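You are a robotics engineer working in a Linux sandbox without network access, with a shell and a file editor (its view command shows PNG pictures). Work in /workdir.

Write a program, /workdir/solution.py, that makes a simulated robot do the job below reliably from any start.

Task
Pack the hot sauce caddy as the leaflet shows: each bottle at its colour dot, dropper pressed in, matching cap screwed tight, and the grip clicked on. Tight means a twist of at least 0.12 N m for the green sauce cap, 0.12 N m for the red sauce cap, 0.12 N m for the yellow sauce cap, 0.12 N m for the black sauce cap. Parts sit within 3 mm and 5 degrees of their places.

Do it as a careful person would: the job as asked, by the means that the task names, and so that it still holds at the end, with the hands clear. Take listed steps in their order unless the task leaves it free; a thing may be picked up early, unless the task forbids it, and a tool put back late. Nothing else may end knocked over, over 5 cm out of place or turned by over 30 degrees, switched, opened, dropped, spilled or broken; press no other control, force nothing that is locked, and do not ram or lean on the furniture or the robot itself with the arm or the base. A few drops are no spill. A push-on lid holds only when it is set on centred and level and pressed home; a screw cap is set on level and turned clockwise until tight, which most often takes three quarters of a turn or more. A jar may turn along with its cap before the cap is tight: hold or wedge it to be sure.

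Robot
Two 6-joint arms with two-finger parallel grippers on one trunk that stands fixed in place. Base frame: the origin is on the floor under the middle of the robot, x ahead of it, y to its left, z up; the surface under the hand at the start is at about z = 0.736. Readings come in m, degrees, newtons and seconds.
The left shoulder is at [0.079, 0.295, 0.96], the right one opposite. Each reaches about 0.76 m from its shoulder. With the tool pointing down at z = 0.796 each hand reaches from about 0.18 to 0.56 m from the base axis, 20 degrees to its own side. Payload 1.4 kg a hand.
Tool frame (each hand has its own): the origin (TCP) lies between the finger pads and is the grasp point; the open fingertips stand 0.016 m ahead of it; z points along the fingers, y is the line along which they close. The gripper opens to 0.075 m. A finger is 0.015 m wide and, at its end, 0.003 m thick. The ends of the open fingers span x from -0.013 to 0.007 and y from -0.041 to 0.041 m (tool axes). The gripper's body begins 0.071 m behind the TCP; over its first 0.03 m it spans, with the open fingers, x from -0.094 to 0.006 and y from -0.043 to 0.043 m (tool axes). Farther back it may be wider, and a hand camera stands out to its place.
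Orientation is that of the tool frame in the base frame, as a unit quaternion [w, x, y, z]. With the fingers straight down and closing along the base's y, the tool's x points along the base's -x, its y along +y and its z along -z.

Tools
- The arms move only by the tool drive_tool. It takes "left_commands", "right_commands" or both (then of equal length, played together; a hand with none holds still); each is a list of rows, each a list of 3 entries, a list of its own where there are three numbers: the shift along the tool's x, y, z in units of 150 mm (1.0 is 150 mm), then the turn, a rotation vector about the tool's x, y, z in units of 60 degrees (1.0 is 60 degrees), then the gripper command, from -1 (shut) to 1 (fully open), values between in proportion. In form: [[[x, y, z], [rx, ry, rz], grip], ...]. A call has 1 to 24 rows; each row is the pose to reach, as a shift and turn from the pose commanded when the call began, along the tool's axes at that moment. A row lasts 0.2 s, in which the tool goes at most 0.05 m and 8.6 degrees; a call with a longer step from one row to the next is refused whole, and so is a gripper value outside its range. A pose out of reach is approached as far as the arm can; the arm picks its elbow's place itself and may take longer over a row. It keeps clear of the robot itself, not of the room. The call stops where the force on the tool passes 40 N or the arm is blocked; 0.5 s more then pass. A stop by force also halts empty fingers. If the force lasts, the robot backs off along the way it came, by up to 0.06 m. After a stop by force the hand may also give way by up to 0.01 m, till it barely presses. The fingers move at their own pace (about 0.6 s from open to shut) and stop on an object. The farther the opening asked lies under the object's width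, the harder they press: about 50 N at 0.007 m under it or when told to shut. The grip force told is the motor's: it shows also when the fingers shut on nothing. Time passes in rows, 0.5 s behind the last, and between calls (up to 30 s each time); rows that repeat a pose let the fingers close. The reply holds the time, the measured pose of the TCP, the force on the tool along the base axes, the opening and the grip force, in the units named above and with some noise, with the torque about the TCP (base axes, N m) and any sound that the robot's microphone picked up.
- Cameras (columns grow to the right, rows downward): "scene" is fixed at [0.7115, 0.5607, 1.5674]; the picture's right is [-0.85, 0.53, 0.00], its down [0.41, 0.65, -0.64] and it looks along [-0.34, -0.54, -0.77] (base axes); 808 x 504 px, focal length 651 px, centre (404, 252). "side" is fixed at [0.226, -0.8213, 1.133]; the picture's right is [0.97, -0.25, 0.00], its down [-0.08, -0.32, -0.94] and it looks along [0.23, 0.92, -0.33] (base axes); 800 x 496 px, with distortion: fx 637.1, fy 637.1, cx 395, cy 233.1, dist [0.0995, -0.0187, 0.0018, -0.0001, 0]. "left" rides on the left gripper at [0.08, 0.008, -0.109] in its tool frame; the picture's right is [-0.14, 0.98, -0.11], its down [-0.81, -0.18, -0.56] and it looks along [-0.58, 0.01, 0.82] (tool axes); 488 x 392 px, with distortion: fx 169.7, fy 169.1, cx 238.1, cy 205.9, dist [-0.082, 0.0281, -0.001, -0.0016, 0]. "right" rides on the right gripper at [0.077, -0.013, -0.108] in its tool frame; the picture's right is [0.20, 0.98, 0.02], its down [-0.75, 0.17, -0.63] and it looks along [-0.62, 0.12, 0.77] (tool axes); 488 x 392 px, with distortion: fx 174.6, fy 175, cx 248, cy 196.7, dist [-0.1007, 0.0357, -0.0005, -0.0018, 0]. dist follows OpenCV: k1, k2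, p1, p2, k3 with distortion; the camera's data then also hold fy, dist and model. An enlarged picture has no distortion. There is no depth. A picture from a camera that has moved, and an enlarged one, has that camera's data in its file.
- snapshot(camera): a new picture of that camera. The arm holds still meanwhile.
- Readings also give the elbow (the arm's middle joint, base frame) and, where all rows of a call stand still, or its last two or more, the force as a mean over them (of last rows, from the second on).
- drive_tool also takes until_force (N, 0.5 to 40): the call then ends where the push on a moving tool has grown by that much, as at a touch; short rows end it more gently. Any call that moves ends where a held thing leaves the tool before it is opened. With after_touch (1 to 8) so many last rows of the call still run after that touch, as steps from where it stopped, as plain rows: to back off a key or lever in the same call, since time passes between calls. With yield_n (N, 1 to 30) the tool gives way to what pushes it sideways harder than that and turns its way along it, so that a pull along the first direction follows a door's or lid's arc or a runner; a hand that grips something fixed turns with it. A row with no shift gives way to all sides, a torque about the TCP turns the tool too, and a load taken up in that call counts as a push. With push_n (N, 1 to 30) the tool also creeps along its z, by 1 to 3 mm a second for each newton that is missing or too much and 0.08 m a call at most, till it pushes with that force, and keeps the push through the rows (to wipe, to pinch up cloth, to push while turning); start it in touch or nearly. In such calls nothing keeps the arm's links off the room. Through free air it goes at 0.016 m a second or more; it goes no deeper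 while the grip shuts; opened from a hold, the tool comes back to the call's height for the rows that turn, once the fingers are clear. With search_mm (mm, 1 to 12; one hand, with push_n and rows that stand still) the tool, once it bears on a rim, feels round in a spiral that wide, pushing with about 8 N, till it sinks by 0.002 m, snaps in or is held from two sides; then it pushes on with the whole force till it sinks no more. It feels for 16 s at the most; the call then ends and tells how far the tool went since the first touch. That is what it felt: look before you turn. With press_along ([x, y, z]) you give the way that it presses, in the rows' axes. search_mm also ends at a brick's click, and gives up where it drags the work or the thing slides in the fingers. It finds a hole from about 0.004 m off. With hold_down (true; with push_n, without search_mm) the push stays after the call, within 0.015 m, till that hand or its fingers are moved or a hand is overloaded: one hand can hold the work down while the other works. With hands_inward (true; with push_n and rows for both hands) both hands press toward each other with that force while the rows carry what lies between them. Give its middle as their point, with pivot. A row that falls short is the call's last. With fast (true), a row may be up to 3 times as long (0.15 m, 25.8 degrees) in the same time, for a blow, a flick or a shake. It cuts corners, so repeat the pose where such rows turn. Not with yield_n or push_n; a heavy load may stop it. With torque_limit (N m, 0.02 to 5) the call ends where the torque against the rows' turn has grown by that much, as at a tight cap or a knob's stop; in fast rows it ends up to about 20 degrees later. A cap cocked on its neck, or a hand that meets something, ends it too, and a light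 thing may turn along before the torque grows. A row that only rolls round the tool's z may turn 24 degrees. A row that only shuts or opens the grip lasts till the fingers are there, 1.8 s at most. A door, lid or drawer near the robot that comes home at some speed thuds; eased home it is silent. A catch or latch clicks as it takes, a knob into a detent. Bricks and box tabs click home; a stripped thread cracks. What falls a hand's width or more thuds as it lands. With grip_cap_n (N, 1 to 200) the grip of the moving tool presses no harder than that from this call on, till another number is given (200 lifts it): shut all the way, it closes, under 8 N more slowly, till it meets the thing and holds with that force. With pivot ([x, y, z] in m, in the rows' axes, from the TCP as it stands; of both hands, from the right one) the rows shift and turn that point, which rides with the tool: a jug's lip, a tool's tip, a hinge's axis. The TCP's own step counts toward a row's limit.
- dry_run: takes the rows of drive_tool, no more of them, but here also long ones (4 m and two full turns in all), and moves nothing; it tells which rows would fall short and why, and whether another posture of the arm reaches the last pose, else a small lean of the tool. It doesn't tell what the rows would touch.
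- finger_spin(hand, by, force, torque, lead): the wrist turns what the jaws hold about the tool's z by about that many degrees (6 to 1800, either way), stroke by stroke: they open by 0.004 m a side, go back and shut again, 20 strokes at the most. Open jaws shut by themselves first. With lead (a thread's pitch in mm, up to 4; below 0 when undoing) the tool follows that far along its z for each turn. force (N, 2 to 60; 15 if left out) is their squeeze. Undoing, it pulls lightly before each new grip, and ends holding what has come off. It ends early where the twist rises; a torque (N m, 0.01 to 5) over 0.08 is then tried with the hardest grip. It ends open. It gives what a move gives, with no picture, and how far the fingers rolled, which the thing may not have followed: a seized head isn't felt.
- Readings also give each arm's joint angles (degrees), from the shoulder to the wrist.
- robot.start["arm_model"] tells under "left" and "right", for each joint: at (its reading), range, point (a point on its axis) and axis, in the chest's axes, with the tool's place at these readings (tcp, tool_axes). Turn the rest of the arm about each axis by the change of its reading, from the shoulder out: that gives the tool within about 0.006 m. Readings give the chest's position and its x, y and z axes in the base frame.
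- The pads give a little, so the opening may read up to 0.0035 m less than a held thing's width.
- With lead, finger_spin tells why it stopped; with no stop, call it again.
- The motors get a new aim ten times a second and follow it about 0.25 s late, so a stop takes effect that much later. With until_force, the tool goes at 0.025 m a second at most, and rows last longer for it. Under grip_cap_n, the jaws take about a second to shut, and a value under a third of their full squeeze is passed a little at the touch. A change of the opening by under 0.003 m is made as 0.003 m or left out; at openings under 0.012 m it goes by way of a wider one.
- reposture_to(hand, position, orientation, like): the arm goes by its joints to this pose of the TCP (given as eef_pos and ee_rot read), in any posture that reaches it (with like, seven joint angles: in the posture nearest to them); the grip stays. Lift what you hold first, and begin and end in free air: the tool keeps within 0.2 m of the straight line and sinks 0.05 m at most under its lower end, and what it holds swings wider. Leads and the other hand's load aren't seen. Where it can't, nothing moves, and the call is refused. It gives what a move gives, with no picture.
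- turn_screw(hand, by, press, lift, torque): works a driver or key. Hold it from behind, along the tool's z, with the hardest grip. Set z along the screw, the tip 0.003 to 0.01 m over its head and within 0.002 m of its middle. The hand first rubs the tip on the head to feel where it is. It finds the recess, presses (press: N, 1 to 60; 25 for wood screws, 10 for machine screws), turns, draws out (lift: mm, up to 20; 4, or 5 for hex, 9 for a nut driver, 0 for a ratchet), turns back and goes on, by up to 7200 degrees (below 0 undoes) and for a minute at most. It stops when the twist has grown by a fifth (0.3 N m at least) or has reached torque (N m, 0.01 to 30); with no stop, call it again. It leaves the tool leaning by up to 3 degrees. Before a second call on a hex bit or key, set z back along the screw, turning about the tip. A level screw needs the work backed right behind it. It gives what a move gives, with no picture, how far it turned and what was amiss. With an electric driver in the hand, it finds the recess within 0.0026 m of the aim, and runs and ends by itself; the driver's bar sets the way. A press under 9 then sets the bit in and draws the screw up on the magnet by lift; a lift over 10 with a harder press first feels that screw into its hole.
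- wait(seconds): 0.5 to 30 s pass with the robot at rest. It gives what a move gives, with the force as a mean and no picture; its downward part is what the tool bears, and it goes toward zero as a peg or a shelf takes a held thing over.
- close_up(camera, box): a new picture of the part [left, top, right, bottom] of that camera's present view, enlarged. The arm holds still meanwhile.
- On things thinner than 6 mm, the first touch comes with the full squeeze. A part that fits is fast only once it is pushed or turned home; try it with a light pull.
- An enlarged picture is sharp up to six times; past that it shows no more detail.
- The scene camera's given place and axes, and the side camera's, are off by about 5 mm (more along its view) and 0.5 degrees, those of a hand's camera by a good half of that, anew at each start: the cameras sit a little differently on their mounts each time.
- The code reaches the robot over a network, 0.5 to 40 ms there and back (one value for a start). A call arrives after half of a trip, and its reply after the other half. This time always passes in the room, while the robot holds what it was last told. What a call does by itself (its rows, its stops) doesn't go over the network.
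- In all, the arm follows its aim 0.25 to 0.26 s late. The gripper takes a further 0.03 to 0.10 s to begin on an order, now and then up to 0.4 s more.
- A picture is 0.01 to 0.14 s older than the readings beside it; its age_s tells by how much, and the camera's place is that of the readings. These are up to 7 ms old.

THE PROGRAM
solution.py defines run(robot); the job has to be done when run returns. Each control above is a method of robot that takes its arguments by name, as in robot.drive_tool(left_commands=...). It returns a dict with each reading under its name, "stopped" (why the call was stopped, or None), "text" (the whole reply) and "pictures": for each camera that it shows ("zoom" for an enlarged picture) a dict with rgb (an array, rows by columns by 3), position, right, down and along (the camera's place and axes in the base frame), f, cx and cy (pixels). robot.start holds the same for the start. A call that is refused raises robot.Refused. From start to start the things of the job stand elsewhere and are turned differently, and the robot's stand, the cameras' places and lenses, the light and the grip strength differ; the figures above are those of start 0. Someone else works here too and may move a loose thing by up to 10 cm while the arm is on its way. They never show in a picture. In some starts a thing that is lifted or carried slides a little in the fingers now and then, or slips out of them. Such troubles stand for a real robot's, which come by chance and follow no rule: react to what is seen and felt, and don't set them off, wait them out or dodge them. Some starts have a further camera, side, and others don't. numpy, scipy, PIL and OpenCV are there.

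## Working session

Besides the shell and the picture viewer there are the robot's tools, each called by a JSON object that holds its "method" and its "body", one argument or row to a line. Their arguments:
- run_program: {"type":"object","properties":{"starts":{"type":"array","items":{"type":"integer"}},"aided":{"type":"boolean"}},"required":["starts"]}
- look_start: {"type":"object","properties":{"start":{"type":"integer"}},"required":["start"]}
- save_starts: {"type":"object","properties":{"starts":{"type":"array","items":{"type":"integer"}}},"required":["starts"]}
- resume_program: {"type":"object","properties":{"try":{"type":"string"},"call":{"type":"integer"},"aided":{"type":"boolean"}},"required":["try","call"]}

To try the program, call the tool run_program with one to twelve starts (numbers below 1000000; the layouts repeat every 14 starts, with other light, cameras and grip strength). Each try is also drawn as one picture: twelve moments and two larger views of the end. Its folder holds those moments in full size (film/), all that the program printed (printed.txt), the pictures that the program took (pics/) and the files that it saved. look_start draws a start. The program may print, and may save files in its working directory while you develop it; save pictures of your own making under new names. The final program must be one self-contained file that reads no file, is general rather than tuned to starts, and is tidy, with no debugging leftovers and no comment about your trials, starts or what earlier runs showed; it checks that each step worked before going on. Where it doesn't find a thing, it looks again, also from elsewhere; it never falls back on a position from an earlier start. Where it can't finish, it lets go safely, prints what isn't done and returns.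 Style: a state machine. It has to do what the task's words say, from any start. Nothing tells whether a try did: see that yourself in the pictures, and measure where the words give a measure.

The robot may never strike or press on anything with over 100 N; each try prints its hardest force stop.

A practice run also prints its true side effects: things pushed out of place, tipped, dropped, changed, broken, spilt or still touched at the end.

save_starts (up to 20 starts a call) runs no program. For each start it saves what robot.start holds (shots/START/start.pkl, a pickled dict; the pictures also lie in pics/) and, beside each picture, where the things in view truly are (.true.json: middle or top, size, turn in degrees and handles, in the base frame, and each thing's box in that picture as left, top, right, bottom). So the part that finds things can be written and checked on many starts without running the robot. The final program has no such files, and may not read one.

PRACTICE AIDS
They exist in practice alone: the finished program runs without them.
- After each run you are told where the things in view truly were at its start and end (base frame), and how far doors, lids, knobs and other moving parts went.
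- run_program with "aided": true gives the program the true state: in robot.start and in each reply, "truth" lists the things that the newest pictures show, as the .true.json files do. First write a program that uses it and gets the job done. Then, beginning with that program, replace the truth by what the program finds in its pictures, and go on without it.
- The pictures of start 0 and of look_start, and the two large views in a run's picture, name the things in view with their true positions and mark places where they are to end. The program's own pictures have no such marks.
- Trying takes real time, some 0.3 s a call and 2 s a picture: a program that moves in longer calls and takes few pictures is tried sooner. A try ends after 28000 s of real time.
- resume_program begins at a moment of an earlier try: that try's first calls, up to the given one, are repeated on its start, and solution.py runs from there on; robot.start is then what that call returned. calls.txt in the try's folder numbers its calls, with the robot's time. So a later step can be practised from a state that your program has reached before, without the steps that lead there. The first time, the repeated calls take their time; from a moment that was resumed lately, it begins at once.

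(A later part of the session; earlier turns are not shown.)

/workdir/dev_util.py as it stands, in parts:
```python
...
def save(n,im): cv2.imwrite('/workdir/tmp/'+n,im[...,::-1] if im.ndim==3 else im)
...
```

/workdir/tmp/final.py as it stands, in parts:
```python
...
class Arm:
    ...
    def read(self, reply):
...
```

View /workdir/runs/065_start405/film.png

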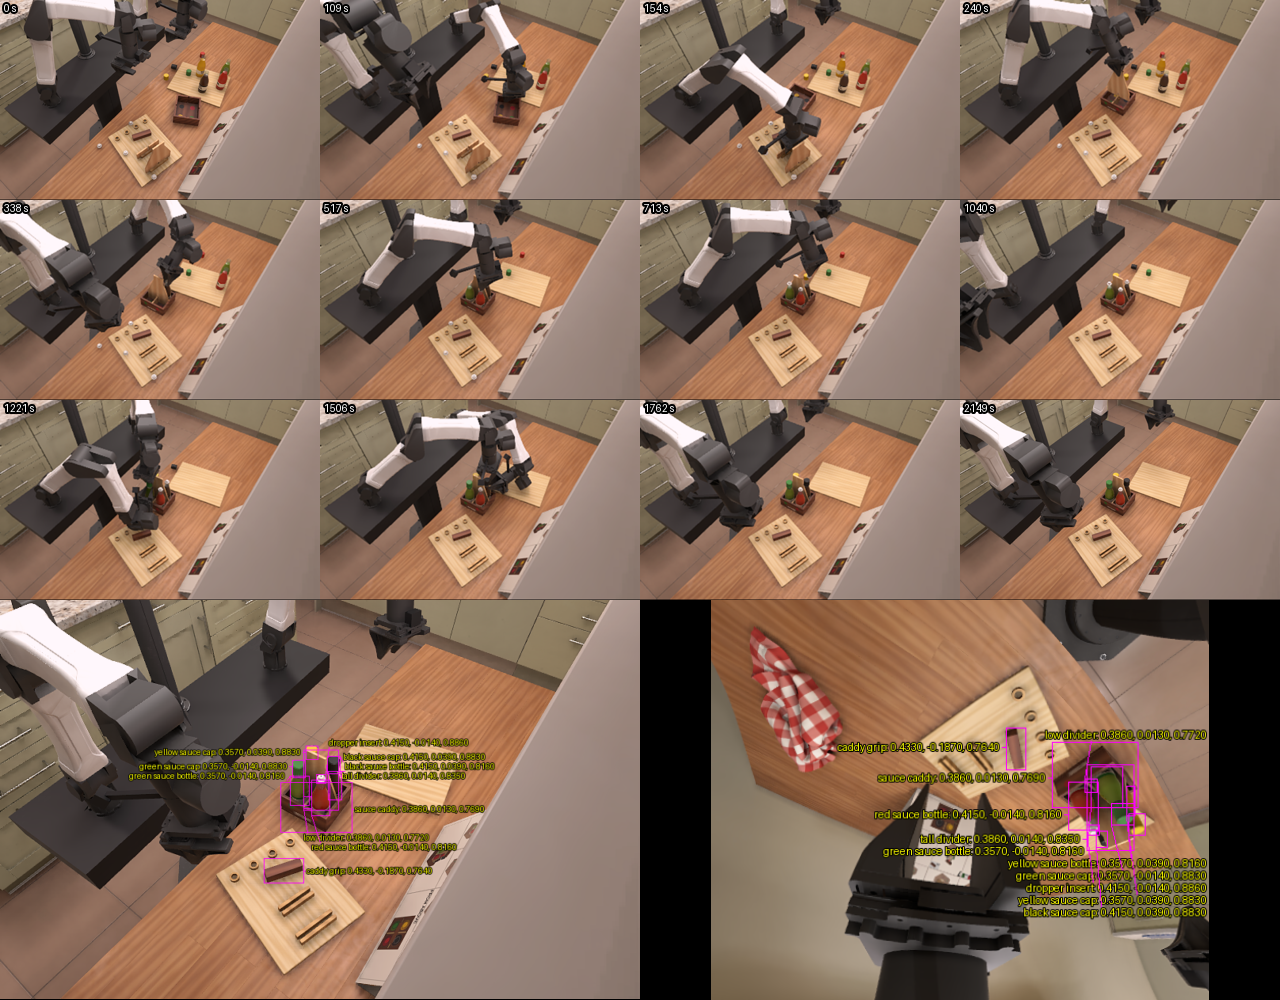

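{"method": "run_program", "body": {
  "starts": [408,409,410,411,412,413]
}}

```text
start 408: the program ran to its end; ended at 1878 s after 2060 calls; force stops 0; side effects: none; picture: runs/066_start408/film.png
truly, at the start (base frame, m): sauce caddy middle [0.496, -0.066, 0.773], turned 147.0 degrees; low divider middle [0.451, -0.268, 0.778], turned 75.0 degrees; tall divider middle [0.515, -0.285, 0.84], turned 75.0 degrees; green sauce bottle middle [0.438, 0.241, 0.823], turned -80.0 degrees; red sauce bottle middle [0.42, 0.134, 0.823], turned 87.0 degrees; yellow sauce bottle middle [0.518, 0.117, 0.823], turned -79.0 degrees; black sauce bottle middle [0.563, 0.201, 0.823], turned 11.0 degrees; caddy grip middle [0.397, -0.223, 0.768], turned -176.0 degrees; dropper insert middle [0.437, -0.398, 0.755], turned -42.0 degrees; green sauce cap middle [0.325, 0.191, 0.772], turned 156.0 degrees; dropper insert middle [0.37, -0.394, 0.755], turned 101.0 degrees; red sauce cap middle [0.366, 0.313, 0.772], turned 152.0 degrees; dropper insert middle [0.544, -0.273, 0.765], turned -88.0 degrees; yellow sauce cap middle [0.381, 0.169, 0.772], turned -10.0 degrees; dropper insert middle [0.334, -0.308, 0.765], turned 90.0 degrees; black sauce cap middle [0.353, 0.261, 0.772], turned 42.0 degrees
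truly, at the end (base frame, m): sauce caddy middle [0.39, -0.007, 0.773], turned -180.0 degrees; low divider middle [0.39, -0.007, 0.775], turned 90.0 degrees; tall divider middle [0.39, -0.007, 0.837], turned 0.0 degrees; green sauce bottle middle [0.418, 0.019, 0.819], turned -12.0 degrees; red sauce bottle middle [0.362, 0.019, 0.819], turned 37.0 degrees; yellow sauce bottle middle [0.419, -0.033, 0.819], turned -123.0 degrees; black sauce bottle middle [0.361, -0.034, 0.819], turned 12.0 degrees; caddy grip middle [0.39, -0.007, 0.92], turned -180.0 degrees; dropper insert middle [0.418, 0.019, 0.887], turned 21.0 degrees; green sauce cap middle [0.418, 0.019, 0.885], turned -93.0 degrees; dropper insert middle [0.362, 0.019, 0.887], turned -129.0 degrees; red sauce cap middle [0.362, 0.019, 0.885], turned 133.0 degrees; dropper insert middle [0.361, -0.034, 0.887], turned -71.0 degrees; yellow sauce cap middle [0.419, -0.033, 0.885], turned -6.0 degrees; dropper insert middle [0.419, -0.033, 0.887], turned 124.0 degrees; black sauce cap middle [0.361, -0.034, 0.885], turned 10.0 degrees
The caddy is packed.

start 409: the program ran to its end; ended at 2528 s after 2860 calls; force stops 0; side effects: none; picture: runs/066_start409/film.png
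truly, at the start (base frame, m): sauce caddy middle [0.524, 0.031, 0.76], turned -26.0 degrees; low divider middle [0.524, -0.172, 0.766], turned 81.0 degrees; tall divider middle [0.569, -0.164, 0.828], turned 83.0 degrees; green sauce bottle middle [0.513, 0.287, 0.81], turned 59.0 degrees; red sauce bottle middle [0.624, 0.279, 0.81], turned 135.0 degrees; yellow sauce bottle middle [0.584, 0.231, 0.81], turned 77.0 degrees; black sauce bottle middle [0.488, 0.204, 0.81], turned -177.0 degrees; caddy grip middle [0.452, -0.077, 0.755], turned 142.0 degrees; dropper insert middle [0.442, -0.253, 0.752], turned 44.0 degrees; green sauce cap middle [0.398, 0.306, 0.758], turned 20.0 degrees; dropper insert middle [0.364, -0.094, 0.742], turned 77.0 degrees; red sauce cap middle [0.483, 0.474, 0.748], turned 124.0 degrees; dropper insert middle [0.535, -0.289, 0.742], turned -43.0 degrees; yellow sauce cap middle [0.42, 0.226, 0.758], turned 83.0 degrees; dropper insert middle [0.633, -0.229, 0.742], turned 44.0 degrees; black sauce cap middle [0.413, 0.268, 0.758], turned -89.0 degrees
truly, at the end (base frame, m): sauce caddy middle [0.4, 0.053, 0.76], turned -1.0 degrees; low divider middle [0.399, 0.053, 0.763], turned 89.0 degrees; tall divider middle [0.4, 0.054, 0.825], turned 179.0 degrees; green sauce bottle middle [0.369, 0.027, 0.807], turned -97.0 degrees; red sauce bottle middle [0.429, 0.026, 0.807], turned 171.0 degrees; yellow sauce bottle middle [0.371, 0.079, 0.807], turned 11.0 degrees; black sauce bottle middle [0.43, 0.078, 0.807], turned -56.0 degrees; caddy grip middle [0.4, 0.055, 0.91], turned 179.0 degrees; dropper insert middle [0.371, 0.079, 0.876], turned 104.0 degrees; green sauce cap middle [0.369, 0.027, 0.874], turned -167.0 degrees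; dropper insert middle [0.429, 0.026, 0.876], turned 52.0 degrees; red sauce cap middle [0.429, 0.026, 0.874], turned 22.0 degrees; dropper insert middle [0.369, 0.027, 0.876], turned 59.0 degrees; yellow sauce cap middle [0.371, 0.079, 0.874], turned -10.0 degrees; dropper insert middle [0.43, 0.078, 0.876], turned 101.0 degrees; black sauce cap middle [0.43, 0.078, 0.874], turned -143.0 degrees
The caddy is packed.

start 410: the program ran to its end; ended at 2231 s after 2559 calls; force stops 0; side effects: none; picture: runs/066_start410/film.png
truly, at the start (base frame, m): sauce caddy middle [0.509, -0.038, 0.769], turned -178.0 degrees; low divider middle [0.481, -0.27, 0.775], turned 89.0 degrees; tall divider middle [0.556, -0.272, 0.845], turned 89.0 degrees; green sauce bottle middle [0.463, 0.162, 0.823], turned 142.0 degrees; red sauce bottle middle [0.532, 0.239, 0.823], turned -12.0 degrees; yellow sauce bottle middle [0.553, 0.172, 0.823], turned 111.0 degrees; black sauce bottle middle [0.41, 0.23, 0.823], turned 75.0 degrees; caddy grip middle [0.417, -0.257, 0.763], turned 114.0 degrees; dropper insert middle [0.522, -0.279, 0.759], turned 6.0 degrees; green sauce cap middle [0.351, 0.104, 0.765], turned -83.0 degrees; dropper insert middle [0.323, -0.268, 0.759], turned 117.0 degrees; red sauce cap middle [0.298, 0.329, 0.755], turned 18.0 degrees; dropper insert middle [0.379, -0.339, 0.759], turned 161.0 degrees; yellow sauce cap middle [0.295, 0.093, 0.755], turned 39.0 degrees; dropper insert middle [0.431, -0.161, 0.759], turned 145.0 degrees; black sauce cap middle [0.339, 0.18, 0.765], turned 150.0 degrees
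truly, at the end (base frame, m): sauce caddy middle [0.388, -0.043, 0.769], turned 180.0 degrees; low divider middle [0.388, -0.043, 0.772], turned -90.0 degrees; tall divider middle [0.388, -0.044, 0.841], turned 0.0 degrees; green sauce bottle middle [0.421, -0.014, 0.821], turned 58.0 degrees; red sauce bottle middle [0.355, -0.013, 0.821], turned -76.0 degrees; yellow sauce bottle middle [0.422, -0.072, 0.821], turned 59.0 degrees; black sauce bottle middle [0.356, -0.071, 0.821], turned -7.0 degrees; caddy grip middle [0.388, -0.043, 0.936], turned 180.0 degrees; dropper insert middle [0.356, -0.071, 0.898], turned 13.0 degrees; green sauce cap middle [0.421, -0.014, 0.895], turned -25.0 degrees; dropper insert middle [0.421, -0.014, 0.898], turned 146.0 degrees; red sauce cap middle [0.355, -0.013, 0.896], turned -34.0 degrees; dropper insert middle [0.422, -0.072, 0.898], turned -164.0 degrees; yellow sauce cap middle [0.422, -0.072, 0.896], turned 48.0 degrees; dropper insert middle [0.355, -0.013, 0.898], turned 174.0 degrees; black sauce cap middle [0.356, -0.071, 0.896], turned 128.0 degrees
DIVIDERS: the right arm was stopped: stopped in row 1 (right hand): the arm was blocked (forearm on something outside); the commanded pose is now the measured one
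DIVIDERS: something holds the right hand back
The caddy is packed.

start 411: the program ran to its end; ended at 1928 s after 2165 calls; force stops 0; side effects: none; picture: runs/066_start411/film.png
truly, at the start (base frame, m): sauce caddy middle [0.528, 0.037, 0.775], turned -79.0 degrees; low divider middle [0.516, -0.196, 0.78], turned 98.0 degrees; tall divider middle [0.567, -0.187, 0.849], turned 105.0 degrees; green sauce bottle middle [0.658, 0.291, 0.829], turned -67.0 degrees; red sauce bottle middle [0.581, 0.171, 0.829], turned 149.0 degrees; yellow sauce bottle middle [0.67, 0.166, 0.829], turned -131.0 degrees; black sauce bottle middle [0.528, 0.265, 0.829], turned 100.0 degrees; caddy grip middle [0.45, -0.224, 0.769], turned -115.0 degrees; dropper insert middle [0.561, -0.096, 0.765], turned 110.0 degrees; green sauce cap middle [0.358, 0.242, 0.76], turned -93.0 degrees; dropper insert middle [0.49, -0.34, 0.755], turned -64.0 degrees; red sauce cap middle [0.444, 0.432, 0.762], turned 7.0 degrees; dropper insert middle [0.487, -0.277, 0.765], turned -160.0 degrees; yellow sauce cap middle [0.455, 0.217, 0.772], turned -51.0 degrees; dropper insert middle [0.356, -0.258, 0.765], turned -99.0 degrees; black sauce cap middle [0.398, 0.281, 0.772], turned -123.0 degrees
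truly, at the end (base frame, m): sauce caddy middle [0.393, 0.004, 0.775], turned 0.0 degrees; low divider middle [0.392, 0.004, 0.777], turned -90.0 degrees; tall divider middle [0.392, 0.004, 0.846], turned -180.0 degrees; green sauce bottle middle [0.362, -0.026, 0.826], turned -34.0 degrees; red sauce bottle middle [0.424, -0.025, 0.826], turned 82.0 degrees; yellow sauce bottle middle [0.36, 0.032, 0.826], turned 164.0 degrees; black sauce bottle middle [0.424, 0.032, 0.826], turned 168.0 degrees; caddy grip middle [0.392, 0.006, 0.939], turned -180.0 degrees; dropper insert middle [0.36, 0.032, 0.902], turned 124.0 degrees; green sauce cap middle [0.362, -0.026, 0.899], turned -122.0 degrees; dropper insert middle [0.362, -0.026, 0.902], turned -53.0 degrees; red sauce cap middle [0.424, -0.025, 0.899], turned 23.0 degrees; dropper insert middle [0.424, 0.032, 0.902], turned -109.0 degrees; yellow sauce cap middle [0.36, 0.032, 0.899], turned 10.0 degrees; dropper insert middle [0.424, -0.025, 0.902], turned -100.0 degrees; black sauce cap middle [0.424, 0.032, 0.899], turned 42.0 degrees
TIGHTEN: the fingers missed the black bottle
The caddy is packed.

start 412: the program ran to its end; ended at 2044 s after 2214 calls; force stops 0; side effects: none; picture: runs/066_start412/film.png
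truly, at the start (base frame, m): sauce caddy middle [0.584, 0.091, 0.762], turned 101.0 degrees; low divider middle [0.541, -0.19, 0.767], turned 82.0 degrees; tall divider middle [0.628, -0.196, 0.829], turned 80.0 degrees; green sauce bottle middle [0.582, 0.273, 0.812], turned -27.0 degrees; red sauce bottle middle [0.433, 0.301, 0.812], turned 50.0 degrees; yellow sauce bottle middle [0.543, 0.209, 0.812], turned -117.0 degrees; black sauce bottle middle [0.539, 0.327, 0.812], turned -50.0 degrees; caddy grip middle [0.471, -0.155, 0.757], turned 97.0 degrees; dropper insert middle [0.561, -0.281, 0.754], turned -30.0 degrees; green sauce cap middle [0.346, 0.244, 0.761], turned -27.0 degrees; dropper insert middle [0.505, -0.305, 0.744], turned -103.0 degrees; red sauce cap middle [0.346, 0.406, 0.75], turned 47.0 degrees; dropper insert middle [0.409, -0.173, 0.754], turned -115.0 degrees; yellow sauce cap middle [0.37, 0.155, 0.761], turned -82.0 degrees; dropper insert middle [0.478, -0.236, 0.754], turned 75.0 degrees; black sauce cap middle [0.356, 0.206, 0.761], turned -115.0 degrees
truly, at the end (base frame, m): sauce caddy middle [0.398, 0.024, 0.762], turned 0.0 degrees; low divider middle [0.397, 0.024, 0.764], turned 90.0 degrees; tall divider middle [0.397, 0.024, 0.826], turned 180.0 degrees; green sauce bottle middle [0.369, -0.003, 0.808], turned 104.0 degrees; red sauce bottle middle [0.425, -0.002, 0.808], turned -35.0 degrees; yellow sauce bottle middle [0.369, 0.051, 0.808], turned 175.0 degrees; black sauce bottle middle [0.427, 0.049, 0.808], turned -87.0 degrees; caddy grip middle [0.397, 0.024, 0.909], turned 0.0 degrees; green sauce cap middle [0.369, -0.003, 0.874], turned 36.0 degrees; dropper insert middle [0.425, -0.002, 0.876],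 turned -39.0 degrees; red sauce cap middle [0.425, -0.002, 0.874], turned 35.0 degrees; dropper insert middle [0.369, 0.051, 0.876], turned -84.0 degrees; yellow sauce cap middle [0.369, 0.051, 0.874], turned -42.0 degrees; dropper insert middle [0.427, 0.049, 0.876], turned 133.0 degrees; black sauce cap middle [0.427, 0.049, 0.874], turned -3.0 degrees; bottle board middle [0.453, 0.262, 0.741], turned -69.0 degrees
DROPPERS: the dropper isn't where it was
The caddy is packed.

start 413: the program ran to its end; ended at 2322 s after 2475 calls; force stops 0; side effects: none; picture: runs/066_start413/film.png
truly, at the start (base frame, m): sauce caddy middle [0.487, -0.014, 0.777], turned 140.0 degrees; low divider middle [0.504, -0.229, 0.783], turned 94.0 degrees; tall divider middle [0.575, -0.224, 0.849], turned 94.0 degrees; green sauce bottle middle [0.446, 0.288, 0.829], turned 132.0 degrees; red sauce bottle middle [0.469, 0.149, 0.829], turned 14.0 degrees; yellow sauce bottle middle [0.684, 0.357, 0.769], turned -83.0 degrees; black sauce bottle middle [0.587, 0.204, 0.829], turned 88.0 degrees; caddy grip middle [0.428, -0.177, 0.772], turned 42.0 degrees; dropper insert middle [0.368, -0.163, 0.771], turned -134.0 degrees; green sauce cap middle [0.382, 0.127, 0.774], turned -92.0 degrees; dropper insert middle [0.445, -0.331, 0.768], turned -32.0 degrees; red sauce cap middle [0.402, 0.415, 0.765], turned 40.0 degrees; dropper insert middle [0.543, -0.325, 0.768], turned 31.0 degrees; yellow sauce cap middle [0.353, 0.196, 0.774], turned 7.0 degrees; dropper insert middle [0.362, -0.239, 0.768], turned -174.0 degrees; black sauce cap middle [0.328, 0.233, 0.774], turned -90.0 degrees
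truly, at the end (base frame, m): sauce caddy middle [0.389, -0.004, 0.777], turned 179.0 degrees; low divider middle [0.389, -0.004, 0.78], turned 89.0 degrees; tall divider middle [0.389, -0.003, 0.846], turned 179.0 degrees; green sauce bottle middle [0.421, 0.023, 0.826], turned -149.0 degrees; red sauce bottle middle [0.36, 0.023, 0.826], turned -32.0 degrees; yellow sauce bottle middle [0.42, -0.032, 0.826], turned -34.0 degrees; black sauce bottle middle [0.358, -0.03, 0.826], turned 122.0 degrees; caddy grip middle [0.389, -0.003, 0.935], turned 0.0 degrees; dropper insert middle [0.36, 0.023, 0.899], turned -105.0 degrees; green sauce cap middle [0.421, 0.023, 0.897], turned 134.0 degrees; dropper insert middle [0.421, 0.023, 0.899], turned 18.0 degrees; red sauce cap middle [0.36, 0.023, 0.897], turned 138.0 degrees; dropper insert middle [0.42, -0.032, 0.899], turned 73.0 degrees; yellow sauce cap middle [0.42, -0.032, 0.897], turned -161.0 degrees; dropper insert middle [0.358, -0.03, 0.899], turned 82.0 degrees; black sauce cap middle [0.358, -0.03, 0.897], turned 77.0 degrees
CAPS: the red cap isn't where it was
The caddy is packed.
```

```bash
cd /workdir; cat tmp/ends2.py | cut -c1-260 | tail -45; ls runs/066_start410; grep -n -i "blocked" runs/066_start410/calls.txt | cut -c1-400
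```

```text
import numpy as np,sys
E={200:((387,-47,769,180),(387,-46,936),[(420,-16),(354,-17),(421,-76),(354,-76)],821,898,(896,895,896,896)),
201:((390,3,775,0),(389,3,939),[(358,-26),(422,-27),(357,31),(421,32)],826,902,(899,)*4),
202:((400,27,762,0),(400,27,909),[(372,1),(430,1),(372,53),(430,52)],808,876,(874,)*4),
203:((389,-2,777,180),(388,-2,935),[(419,26),(359,27),(419,-29),(359,-30)],826,899,(897,)*4),
204:((391,-38,768,180),(391,-38,923),[(420,-11),(360,-9),(422,-64),(361,-65)],816,888,(885,)*4),
205:((392,53,768,0),(392,53,932),[(361,23),(424,24),(360,82),(424,83)],819,895,(892,)*4),
206:((386,92,774,180),(386,92,929),[(417,120),(356,120),(417,64),(355,64)],822,894,(892,)*4),
207:((388,27,771,0),(388,27,925),[(357,1),(418,1),(359,55),(418,55)],819,890,(888,)*4),
208:((389,-27,756,0),(389,-27,900),[(360,-51),(418,-52),(360,-2),(417,-1)],801,867,(865,)*4),
209:((388,16,769,0),(388,16,920),[(358,-11),(417,-11),(359,41),(418,42)],816,886,(883,)*4),
210:((386,-2,762,0),(386,-1,909),[(358,-28),(414,-27),(356,24),(415,24)],808,876,(874,)*4),
211:((393,-24,766,1),(393,-25,913),[(365,-51),(422,-50),(363,1),(421,3)],812,880,(877,877,878,877)),
212:((387,-11,773,-179),(387,-11,920),[(415,16),(356,15),(415,-36),(359,-37)],819,887,(885,)*4),
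213:((399,59,760,0),(399,59,910),[(370,32),(430,33),(370,86),(427,86)],807,876,(874,)*4),
31416:((388,1,762,1),(388,1,909),[(359,-25),(418,-25),(358,26),(415,28)],808,876,(874,)*4),
271828:((388,-50,769,180),(387,-50,936),[(421,-20),(355,-21),(419,-80),(353,-80)],821,898,(895,896,895,896)),
500003:((392,-2,777,180),(392,-2,935),[(424,26),(360,26),(423,-30),(361,-30)],826,899,(897,)*4),
999999:((391,-1,777,180),(391,-1,935),[(421,26),(360,25),(423,-29),(362,-29)],826,899,(897,)*4),
#NEXT
}
for s,(c,g,b,bz,dz,cz) in E.items():
    if s<int(sys.argv[1]): continue
    k=(g[2]-c[2])/155.9; a=np.radians(c[3]); R=np.array([[np.cos(a),-np.sin(a)],[np.sin(a),np.cos(a)]])
    off=(np.array(b)-c[:2])@R-np.array([(-1,-1),(1,-1),(-1,1),(1,1)])*(30.5,27.5)*k
    print(s,'size %.2f'%k,'bottles off dot',np.linalg.norm(off,axis=1).round(1),'dropper/size %.1f'%((dz-bz)/k),'cap/size',((np.array(cz)-bz)/k).round(1),'grip off %.1f'%np.hypot(g[0]-c[0],g[1]-c[1]))
calls.txt
film
film.png
pics
printed.txt
solution.py
```

View /workdir/runs/066_start410/film.png

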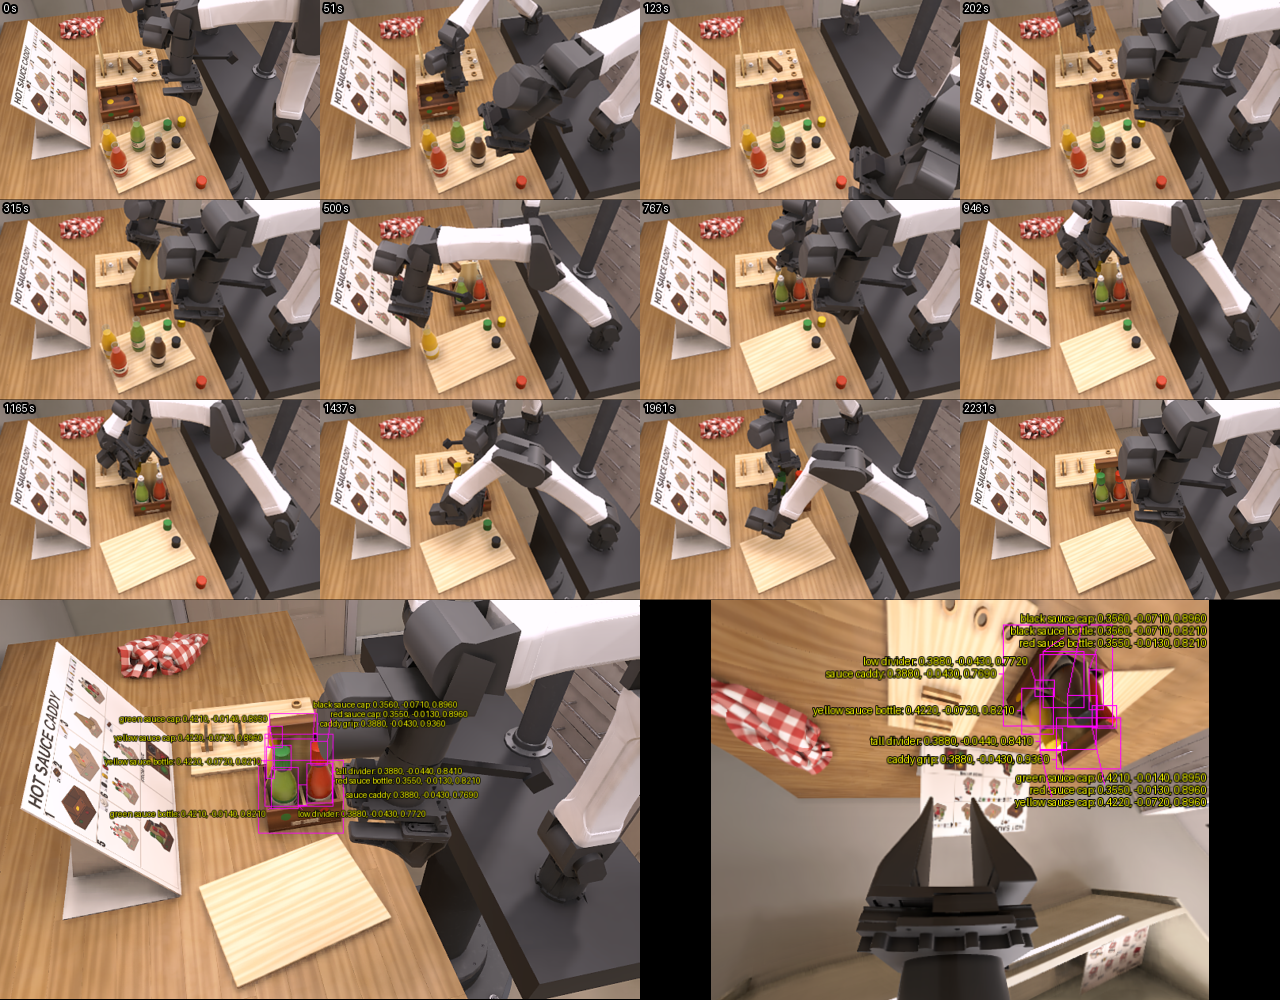

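```bash
cd /workdir; head -5 runs/066_start410/calls.txt | cut -c1-200; grep -n -i "stop" runs/066_start410/calls.txt | cut -c1-300 | head -20; awk '{print}' runs/066_start410/calls.txt | sed -n 195,400p | cut -c1-60 | paste - - - | cut -c1-190; cat tmp/mt.py
```

```text
1 0.8 s reposture_to
2 4.1 s drive_tool
3 4.1 s close_up
4 4.9 s reposture_to
5 8.4 s drive_tool
195 121.6 s close_up	196 121.6 s close_up	197 121.6 s close_up
198 121.6 s close_up	199 121.8 s close_up	200 121.8 s close_up
201 121.9 s close_up	202 121.9 s close_up	203 122.1 s close_up
204 122.1 s close_up	205 122.1 s close_up	206 122.2 s close_up
207 122.3 s close_up	208 122.4 s close_up	209 122.4 s close_up
210 122.4 s close_up	211 122.6 s close_up	212 122.6 s close_up
213 122.6 s close_up	214 122.7 s close_up	215 122.9 s close_up
216 122.9 s close_up	217 122.9 s close_up	218 122.9 s close_up
219 123.1 s close_up	220 123.1 s close_up	221 123.1 s close_up
222 123.1 s close_up	223 123.3 s close_up	224 123.3 s close_up
225 123.3 s close_up	226 123.3 s close_up	227 123.5 s close_up
228 123.5 s close_up	229 123.5 s close_up	230 123.5 s close_up
231 123.7 s close_up	232 123.7 s close_up	233 123.7 s close_up
234 123.7 s close_up	235 123.9 s close_up	236 123.9 s close_up
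237 123.9 s close_up	238 123.9 s close_up	239 124.1 s close_up
240 124.1 s close_up	241 124.1 s close_up	242 124.3 s close_up
243 124.3 s close_up	244 124.3 s close_up	245 124.3 s close_up
246 124.6 s close_up	247 124.6 s close_up	248 124.6 s close_up
249 124.6 s close_up	250 129.0 s drive_tool	251 134.4 s drive_tool
252 136.9 s drive_tool	253 136.9 s close_up	254 136.9 s close_up
255 136.9 s close_up	256 137.0 s close_up	257 138.6 s drive_tool
258 140.5 s drive_tool	259 141.8 s drive_tool	260 143.1 s drive_tool
261 144.4 s drive_tool	262 145.7 s drive_tool	263 146.5 s reposture_to
264 147.8 s drive_tool	265 149.1 s drive_tool	266 150.4 s drive_tool
267 151.7 s drive_tool	268 153.0 s drive_tool	269 154.3 s drive_tool
270 155.7 s drive_tool	271 157.0 s drive_tool	272 158.3 s drive_tool
273 159.6 s drive_tool	274 161.1 s wait	275 161.8 s reposture_to
276 162.7 s drive_tool	277 164.2 s drive_tool	278 165.7 s drive_tool
279 167.0 s drive_tool	280 169.0 s drive_tool	281 169.7 s reposture_to
282 170.6 s drive_tool	283 172.1 s drive_tool	284 173.7 s drive_tool
285 175.0 s drive_tool	286 180.4 s drive_tool	287 185.4 s drive_tool
288 187.5 s drive_tool	289 187.5 s close_up	290 187.5 s close_up
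291 187.5 s close_up	292 187.5 s close_up	293 187.8 s close_up
294 187.8 s close_up	295 187.8 s close_up	296 187.8 s close_up
297 188.0 s close_up	298 188.0 s close_up	299 188.0 s close_up
300 188.1 s close_up	301 188.6 s close_up	302 188.7 s close_up
303 188.7 s close_up	304 188.7 s close_up	305 188.9 s close_up
306 188.9 s close_up	307 188.9 s close_up	308 188.9 s close_up
309 189.2 s close_up	310 189.2 s close_up	311 189.2 s close_up
312 189.2 s close_up	313 189.4 s close_up	314 189.4 s close_up
315 189.4 s close_up	316 189.4 s close_up	317 189.6 s close_up
318 189.6 s close_up	319 189.7 s close_up	320 189.8 s close_up
321 189.8 s close_up	322 189.8 s close_up	323 189.8 s close_up
324 190.0 s close_up	325 190.0 s close_up	326 190.0 s close_up
327 190.0 s close_up	328 190.2 s close_up	329 190.2 s close_up
330 190.2 s close_up	331 190.2 s close_up	332 190.4 s close_up
333 190.4 s close_up	334 190.4 s close_up	335 190.4 s close_up
336 190.6 s close_up	337 190.6 s close_up	338 190.7 s close_up
339 190.8 s close_up	340 190.8 s close_up	341 190.8 s close_up
342 191.0 s close_up	343 191.0 s close_up	344 191.0 s close_up
345 191.2 s close_up	346 191.2 s close_up	347 191.2 s close_up
348 191.3 s close_up	349 196.8 s drive_tool	350 202.3 s drive_tool
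351 204.0 s drive_tool	352 204.0 s close_up	353 204.1 s close_up
354 204.1 s close_up	355 204.1 s close_up	356 206.1 s drive_tool
357 207.6 s drive_tool	358 208.9 s drive_tool	359 210.2 s drive_tool
360 211.2 s drive_tool	361 212.1 s drive_tool	362 212.8 s reposture_to
363 213.7 s drive_tool	364 215.4 s drive_tool	365 217.1 s drive_tool
366 217.1 s close_up	367 217.1 s close_up	368 217.2 s close_up
369 217.2 s close_up	370 227.4 s drive_tool	371 230.9 s drive_tool
372 230.9 s close_up	373 230.9 s close_up	374 230.9 s close_up
375 230.9 s close_up	376 231.2 s close_up	377 231.2 s close_up
378 231.2 s close_up	379 231.2 s close_up	380 232.7 s drive_tool
381 234.0 s drive_tool	382 235.3 s drive_tool	383 236.2 s drive_tool
384 237.2 s drive_tool	385 238.2 s drive_tool	386 239.1 s drive_tool
387 240.0 s drive_tool	388 240.9 s drive_tool	389 241.9 s drive_tool
390 243.2 s drive_tool	391 244.1 s drive_tool	392 244.1 s close_up
393 244.1 s close_up	394 244.1 s close_up	395 244.2 s close_up
396 244.4 s close_up	397 244.4 s close_up	398 244.4 s close_up
399 244.4 s close_up	400 247.8 s drive_tool	
import sys,glob,os,re
from PIL import Image,ImageDraw
run,t0,t1,n=sys.argv[1],float(sys.argv[2]),float(sys.argv[3]),int(sys.argv[4])
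calls=[l.split() for l in open(f'runs/{run}/calls.txt')]
cu=[(int(c[0]),float(c[1])) for c in calls if c[3] in('close_up','snapshot')]
pics=sorted((int(os.path.basename(p).split('_')[0]),p) for p in glob.glob(f'runs/{run}/pics/*.png') if not os.path.basename(p).startswith('000'))
print(len(cu),len(pics))
sel=[(t,p) for (c,t),(k,p) in zip(cu,pics) if t0<=t<=t1]
print(len(sel))
step=max(1,len(sel)/n); sel=[sel[int(i*step)] for i in range(min(n,len(sel)))]
W,H=213,190
M=Image.new('RGB',(6*W,H*((len(sel)+5)//6)))
for i,(t,p) in enumerate(sel):
    im=Image.open(p).convert('RGB'); im.thumbnail((W,H)); ImageDraw.Draw(im).text((2,2),f'{t:.0f}s '+os.path.basename(p)[:4],fill=(255,255,0))
    M.paste(im,(i%6*W,i//6*H))
M.save(sys.argv[5])
```

```bash
cd /workdir; python - <<'E'
s=open('tmp/ends2.py').read()
s=s.replace('#NEXT','''408:((390,-7,773,180),(390,-7,920),[(418,19),(362,19),(419,-33),(361,-34)],819,887,(885,)*4),
409:((400,53,760,-1),(400,55,910),[(369,27),(429,26),(371,79),(430,78)],807,876,(874,)*4),
410:((388,-43,769,180),(388,-43,936),[(421,-14),(355,-13),(422,-72),(356,-71)],821,898,(895,896,896,896)),
411:((393,4,775,0),(392,6,939),[(362,-26),(424,-25),(360,32),(424,32)],826,902,(899,)*4),
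412:((398,24,762,0),(397,24,909),[(369,-3),(425,-2),(369,51),(427,49)],808,876,(874,)*4),
413:((389,-4,777,179),(389,-3,935),[(421,23),(360,23),(420,-32),(358,-30)],826,899,(897,)*4),
#NEXT''')
open('tmp/ends2.py','w').write(s)
E
python tmp/ends2.py 400 | head -20
```

```text
31416 size 0.94 bottles off dot [0.8 1.  0.9 1.4] dropper/size 72.1 cap/size [70. 70. 70. 70.] grip off 0.0
271828 size 1.07 bottles off dot [0.6 0.6 1.8 2.4] dropper/size 71.9 cap/size [69.1 70.  69.1 70. ] grip off 1.0
500003 size 1.01 bottles off dot [1.1 1.1 0.2 0.2] dropper/size 72.0 cap/size [70.1 70.1 70.1 70.1] grip off 0.0
999999 size 1.01 bottles off dot [1.3 1.9 1.1 1.9] dropper/size 72.0 cap/size [70.1 70.1 70.1 70.1] grip off 0.0
408 size 0.94 bottles off dot [0.8 0.8 0.3 1.1] dropper/size 72.1 cap/size [70. 70. 70. 70.] grip off 0.0
409 size 0.96 bottles off dot [1.2 0.1 1.  1. ] dropper/size 71.7 cap/size [69.6 69.6 69.6 69.6] grip off 2.0
410 size 1.07 bottles off dot [0.6 0.6 1.4 1.6] dropper/size 71.9 cap/size [69.1 70.  70.  70. ] grip off 0.0
411 size 1.05 bottles off dot [1.5 1.1 1.3 1.4] dropper/size 72.2 cap/size [69.4 69.4 69.4 69.4] grip off 2.2
412 size 0.94 bottles off dot [1.1 1.8 1.1 1. ] dropper/size 72.1 cap/size [70. 70. 70. 70.] grip off 1.0
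413 size 1.01 bottles off dot [0.7 2.  0.7 1.4] dropper/size 72.0 cap/size [70.1 70.1 70.1 70.1] grip off 1.0
```

```bash
cd /workdir; grep -v close_up runs/066_start410/calls.txt | awk '$2>240 && $2<420' | cut -c1-40 | paste - - - - ; python tmp/mt.py 066_start410 200 400 36 tmp/m410.png; ls runs/066_start410/film
```

```text
388 240.9 s drive_tool	389 241.9 s drive_tool	390 243.2 s drive_tool	391 244.1 s drive_tool
400 247.8 s drive_tool	401 248.7 s drive_tool	410 251.2 s drive_tool	419 253.9 s drive_tool
420 254.8 s drive_tool	421 255.7 s drive_tool	422 256.6 s drive_tool	423 257.5 s drive_tool
424 258.4 s drive_tool	425 259.9 s drive_tool	426 261.4 s drive_tool	427 264.8 s drive_tool
428 266.3 s drive_tool	429 267.2 s drive_tool	430 268.9 s drive_tool	431 270.4 s drive_tool
432 271.7 s drive_tool	441 276.9 s drive_tool	446 278.5 s drive_tool	447 280.4 s drive_tool
448 281.3 s drive_tool	449 282.2 s drive_tool	450 283.1 s drive_tool	451 284.0 s drive_tool
452 284.7 s reposture_to	453 285.6 s drive_tool	454 286.9 s drive_tool	455 287.9 s drive_tool
456 289.6 s drive_tool	457 291.5 s drive_tool	462 297.5 s drive_tool	463 299.0 s drive_tool
472 300.8 s drive_tool	473 302.1 s drive_tool	474 303.4 s drive_tool	475 304.3 s drive_tool
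476 305.2 s drive_tool	477 306.1 s drive_tool	478 307.0 s drive_tool	479 307.9 s drive_tool
480 308.8 s drive_tool	481 309.7 s drive_tool	482 310.6 s drive_tool	483 311.6 s drive_tool
484 312.5 s drive_tool	493 313.8 s drive_tool	494 314.7 s drive_tool	503 317.3 s drive_tool
504 318.2 s drive_tool	505 319.8 s drive_tool	506 323.3 s drive_tool	507 324.8 s drive_tool
508 325.7 s drive_tool	509 327.4 s drive_tool	510 328.9 s drive_tool	511 330.2 s drive_tool
520 335.6 s drive_tool	521 338.0 s drive_tool	526 339.7 s drive_tool	527 341.4 s drive_tool
528 342.4 s drive_tool	529 343.3 s drive_tool	530 344.2 s drive_tool	531 345.1 s drive_tool
532 346.0 s drive_tool	533 346.9 s drive_tool	534 347.8 s drive_tool	535 348.7 s drive_tool
536 350.4 s drive_tool	537 351.9 s drive_tool	542 360.4 s drive_tool	543 363.9 s drive_tool
552 365.9 s drive_tool	553 367.2 s drive_tool	554 368.6 s drive_tool	555 369.5 s drive_tool
564 372.7 s drive_tool	565 373.6 s drive_tool	566 374.5 s drive_tool	567 375.9 s drive_tool
568 376.8 s drive_tool	569 377.7 s drive_tool	570 378.7 s drive_tool	571 380.1 s drive_tool
572 381.0 s drive_tool	573 381.9 s drive_tool	574 383.0 s drive_tool	575 384.5 s drive_tool
576 387.4 s drive_tool	584 390.0 s drive_tool	585 390.9 s drive_tool	586 391.8 s drive_tool
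587 393.3 s drive_tool	588 394.2 s drive_tool	589 395.9 s drive_tool	590 397.4 s drive_tool
591 398.7 s drive_tool	599 404.7 s drive_tool	604 406.4 s drive_tool	605 408.1 s drive_tool
606 409.0 s drive_tool	607 409.9 s drive_tool	608 410.8 s drive_tool	609 411.7 s drive_tool
610 412.7 s drive_tool	611 413.6 s drive_tool	612 415.3 s drive_tool	613 416.8 s drive_tool
1229 1229
126
00_0s.png
01_51s.png
02_123s.png
03_202s.png
04_315s.png
05_500s.png
06_767s.png
07_946s.png
08_1165s.png
09_1437s.png
10_1961s.png
11_2231s.png
```

View /workdir/tmp/m410.png

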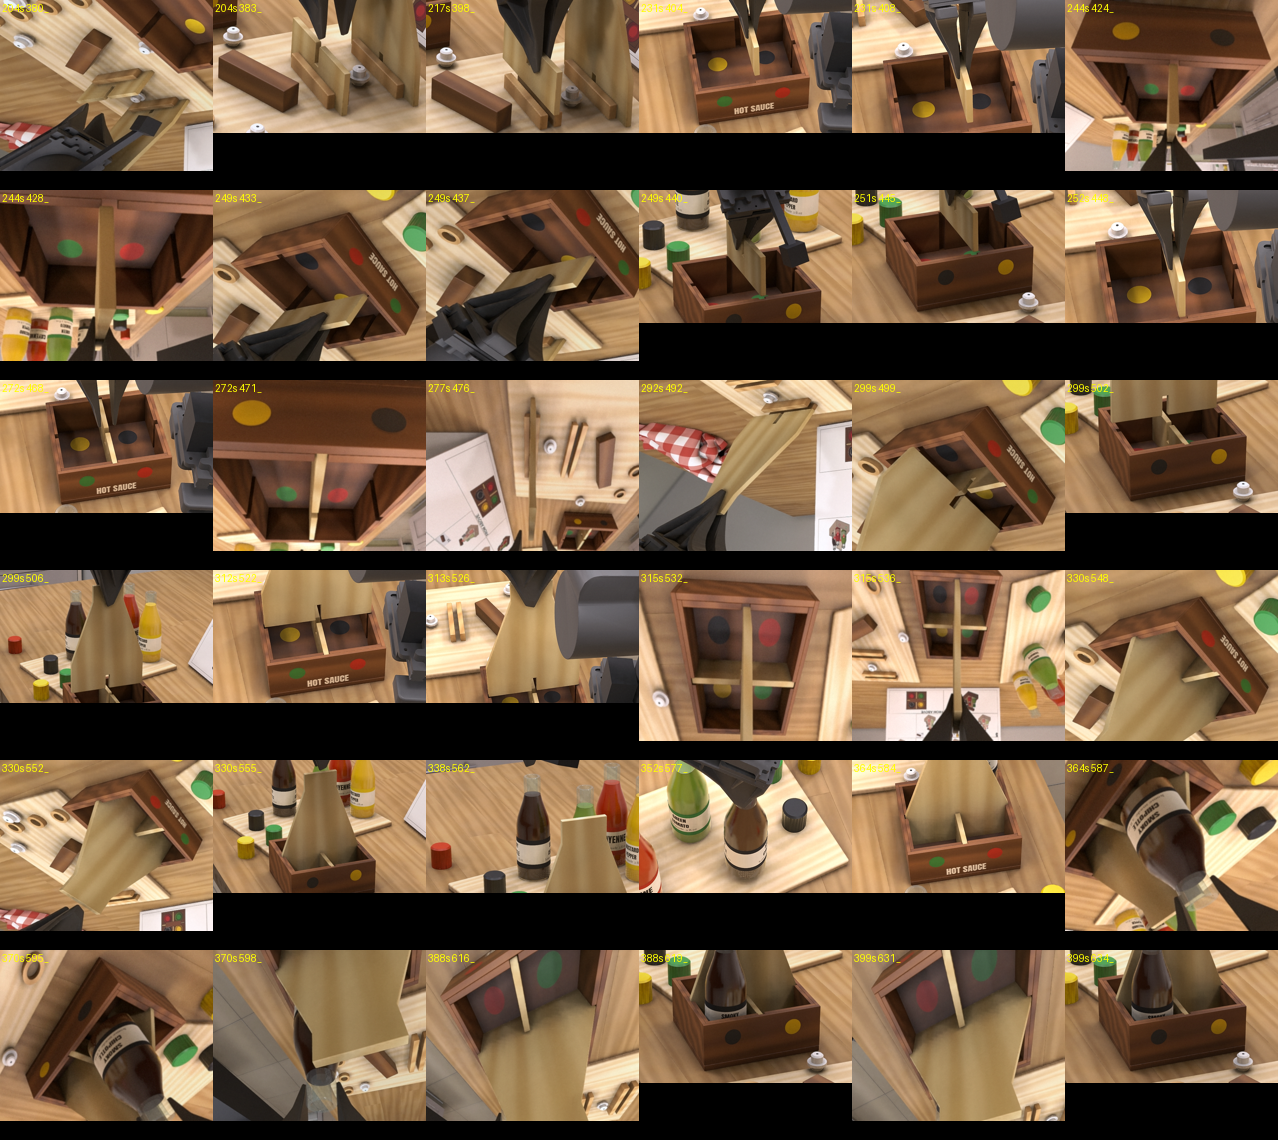

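```bash
cd /workdir; cat > solution.py <<'E'
import numpy as np
from PIL import Image
def run(robot):
    s = robot.start
    print(s.get('stopped'))
    print(s['text'][:1500])
    ims = []
    for c in ('scene', 'side', 'left', 'right'):
        try:
            r = robot.snapshot(camera=c)
        except robot.Refused:
            continue
        ims.append(Image.fromarray(r['pictures'][c]['rgb']))
    M = Image.new('RGB', (1620, 920))
    for i, im in enumerate(ims):
        M.paste(im, (i % 2 * 810, i // 2 * 510))
    M.save('probe.png')
E
```

```text
(no output)
```

{"method": "resume_program", "body": {
  "try": "066_start410",
  "call": 390
}}

```text
start 410: the program ran to its end; ended at 243 s after 4 calls; force stops 0; side effects: sauce divider is still touched; picture: runs/067_start410/film.png
truly, at the start (base frame, m): sauce caddy middle [0.509, -0.038, 0.769], turned -178.0 degrees; low divider middle [0.481, -0.27, 0.775], turned 89.0 degrees; tall divider middle [0.556, -0.272, 0.845], turned 89.0 degrees; green sauce bottle middle [0.463, 0.162, 0.823], turned 142.0 degrees; red sauce bottle middle [0.532, 0.239, 0.823], turned -12.0 degrees; yellow sauce bottle middle [0.553, 0.172, 0.823], turned 111.0 degrees; black sauce bottle middle [0.41, 0.23, 0.823], turned 75.0 degrees; caddy grip middle [0.417, -0.257, 0.763], turned 114.0 degrees; dropper insert middle [0.522, -0.279, 0.759], turned 6.0 degrees; green sauce cap middle [0.351, 0.104, 0.765], turned -83.0 degrees; dropper insert middle [0.323, -0.268, 0.759], turned 117.0 degrees; red sauce cap middle [0.298, 0.329, 0.755], turned 18.0 degrees; dropper insert middle [0.379, -0.339, 0.759], turned 161.0 degrees; yellow sauce cap middle [0.295, 0.093, 0.755], turned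 39.0 degrees; dropper insert middle [0.431, -0.161, 0.759], turned 145.0 degrees; black sauce cap middle [0.339, 0.18, 0.765], turned 150.0 degrees
truly, at the end (base frame, m): sauce caddy middle [0.39, -0.043, 0.769], turned 180.0 degrees; low divider middle [0.388, -0.043, 0.824], turned -90.0 degrees; tall divider middle [0.552, -0.271, 0.845], turned 89.0 degrees; green sauce bottle middle [0.463, 0.162, 0.823], turned 142.0 degrees; red sauce bottle middle [0.532, 0.239, 0.823], turned -12.0 degrees; yellow sauce bottle middle [0.553, 0.172, 0.823], turned 111.0 degrees; black sauce bottle middle [0.41, 0.23, 0.823], turned 75.0 degrees; caddy grip middle [0.418, -0.256, 0.763], turned 114.0 degrees; dropper insert middle [0.523, -0.278, 0.759], turned 6.0 degrees; green sauce cap middle [0.351, 0.104, 0.765], turned -83.0 degrees; dropper insert middle [0.324, -0.267, 0.759], turned 117.0 degrees; red sauce cap middle [0.298, 0.329, 0.755], turned 18.0 degrees; dropper insert middle [0.38, -0.338, 0.759], turned 161.0 degrees; yellow sauce cap middle [0.295, 0.093, 0.755], turned 39.0 degrees; dropper insert middle [0.432, -0.161, 0.759], turned 145.0 degrees; black sauce cap middle [0.339, 0.18, 0.765], turned 150.0 degrees
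None
time: 243.2
left_eef_pos: [0.3106, 0.3039, 1.0285]
left_ee_rot: [0.064, 0.035, 0.997, -0.027]
left_force: [-1.9, -0.8, -1.7]
left_ft_torque: [0.05, 0.05, -0.03]
left_finger_gap: 0.04
left_grasp_force: 0.1
left_joint angles: [-2.3, -0.7, 0.0, 93.4, 80.2, 86.3, -6.1]
left_elbow: [0.0772, 0.3009, 1.2239]
right_eef_pos: [0.3922, -0.0187, 0.8457]
right_ee_rot: [-0.26, 0.693, -0.639, -0.211]
right_force: [2.5, 2.7, -0.3]
right_ft_torque: [-0.04, -0.03, -0.02]
right_finger_gap: 0.0055
right_grasp_force: 59.1
right_joint angles: [33.2, 25.8, 0.0, 108.8, 19.4, 59.6, -54.3]
right_elbow: [0.1731, -0.226, 1.1981]
right joints allow a turn about the tool's z of: [180.0, -60.0]
chest position: [-0.0001, -0.0, 0.9603]
chest axes: [[1.0, 0.0, 0.0], [0.0, 1.0, 0.0], [0.0, 0.0, 1.0]]
stops so far: 1
```

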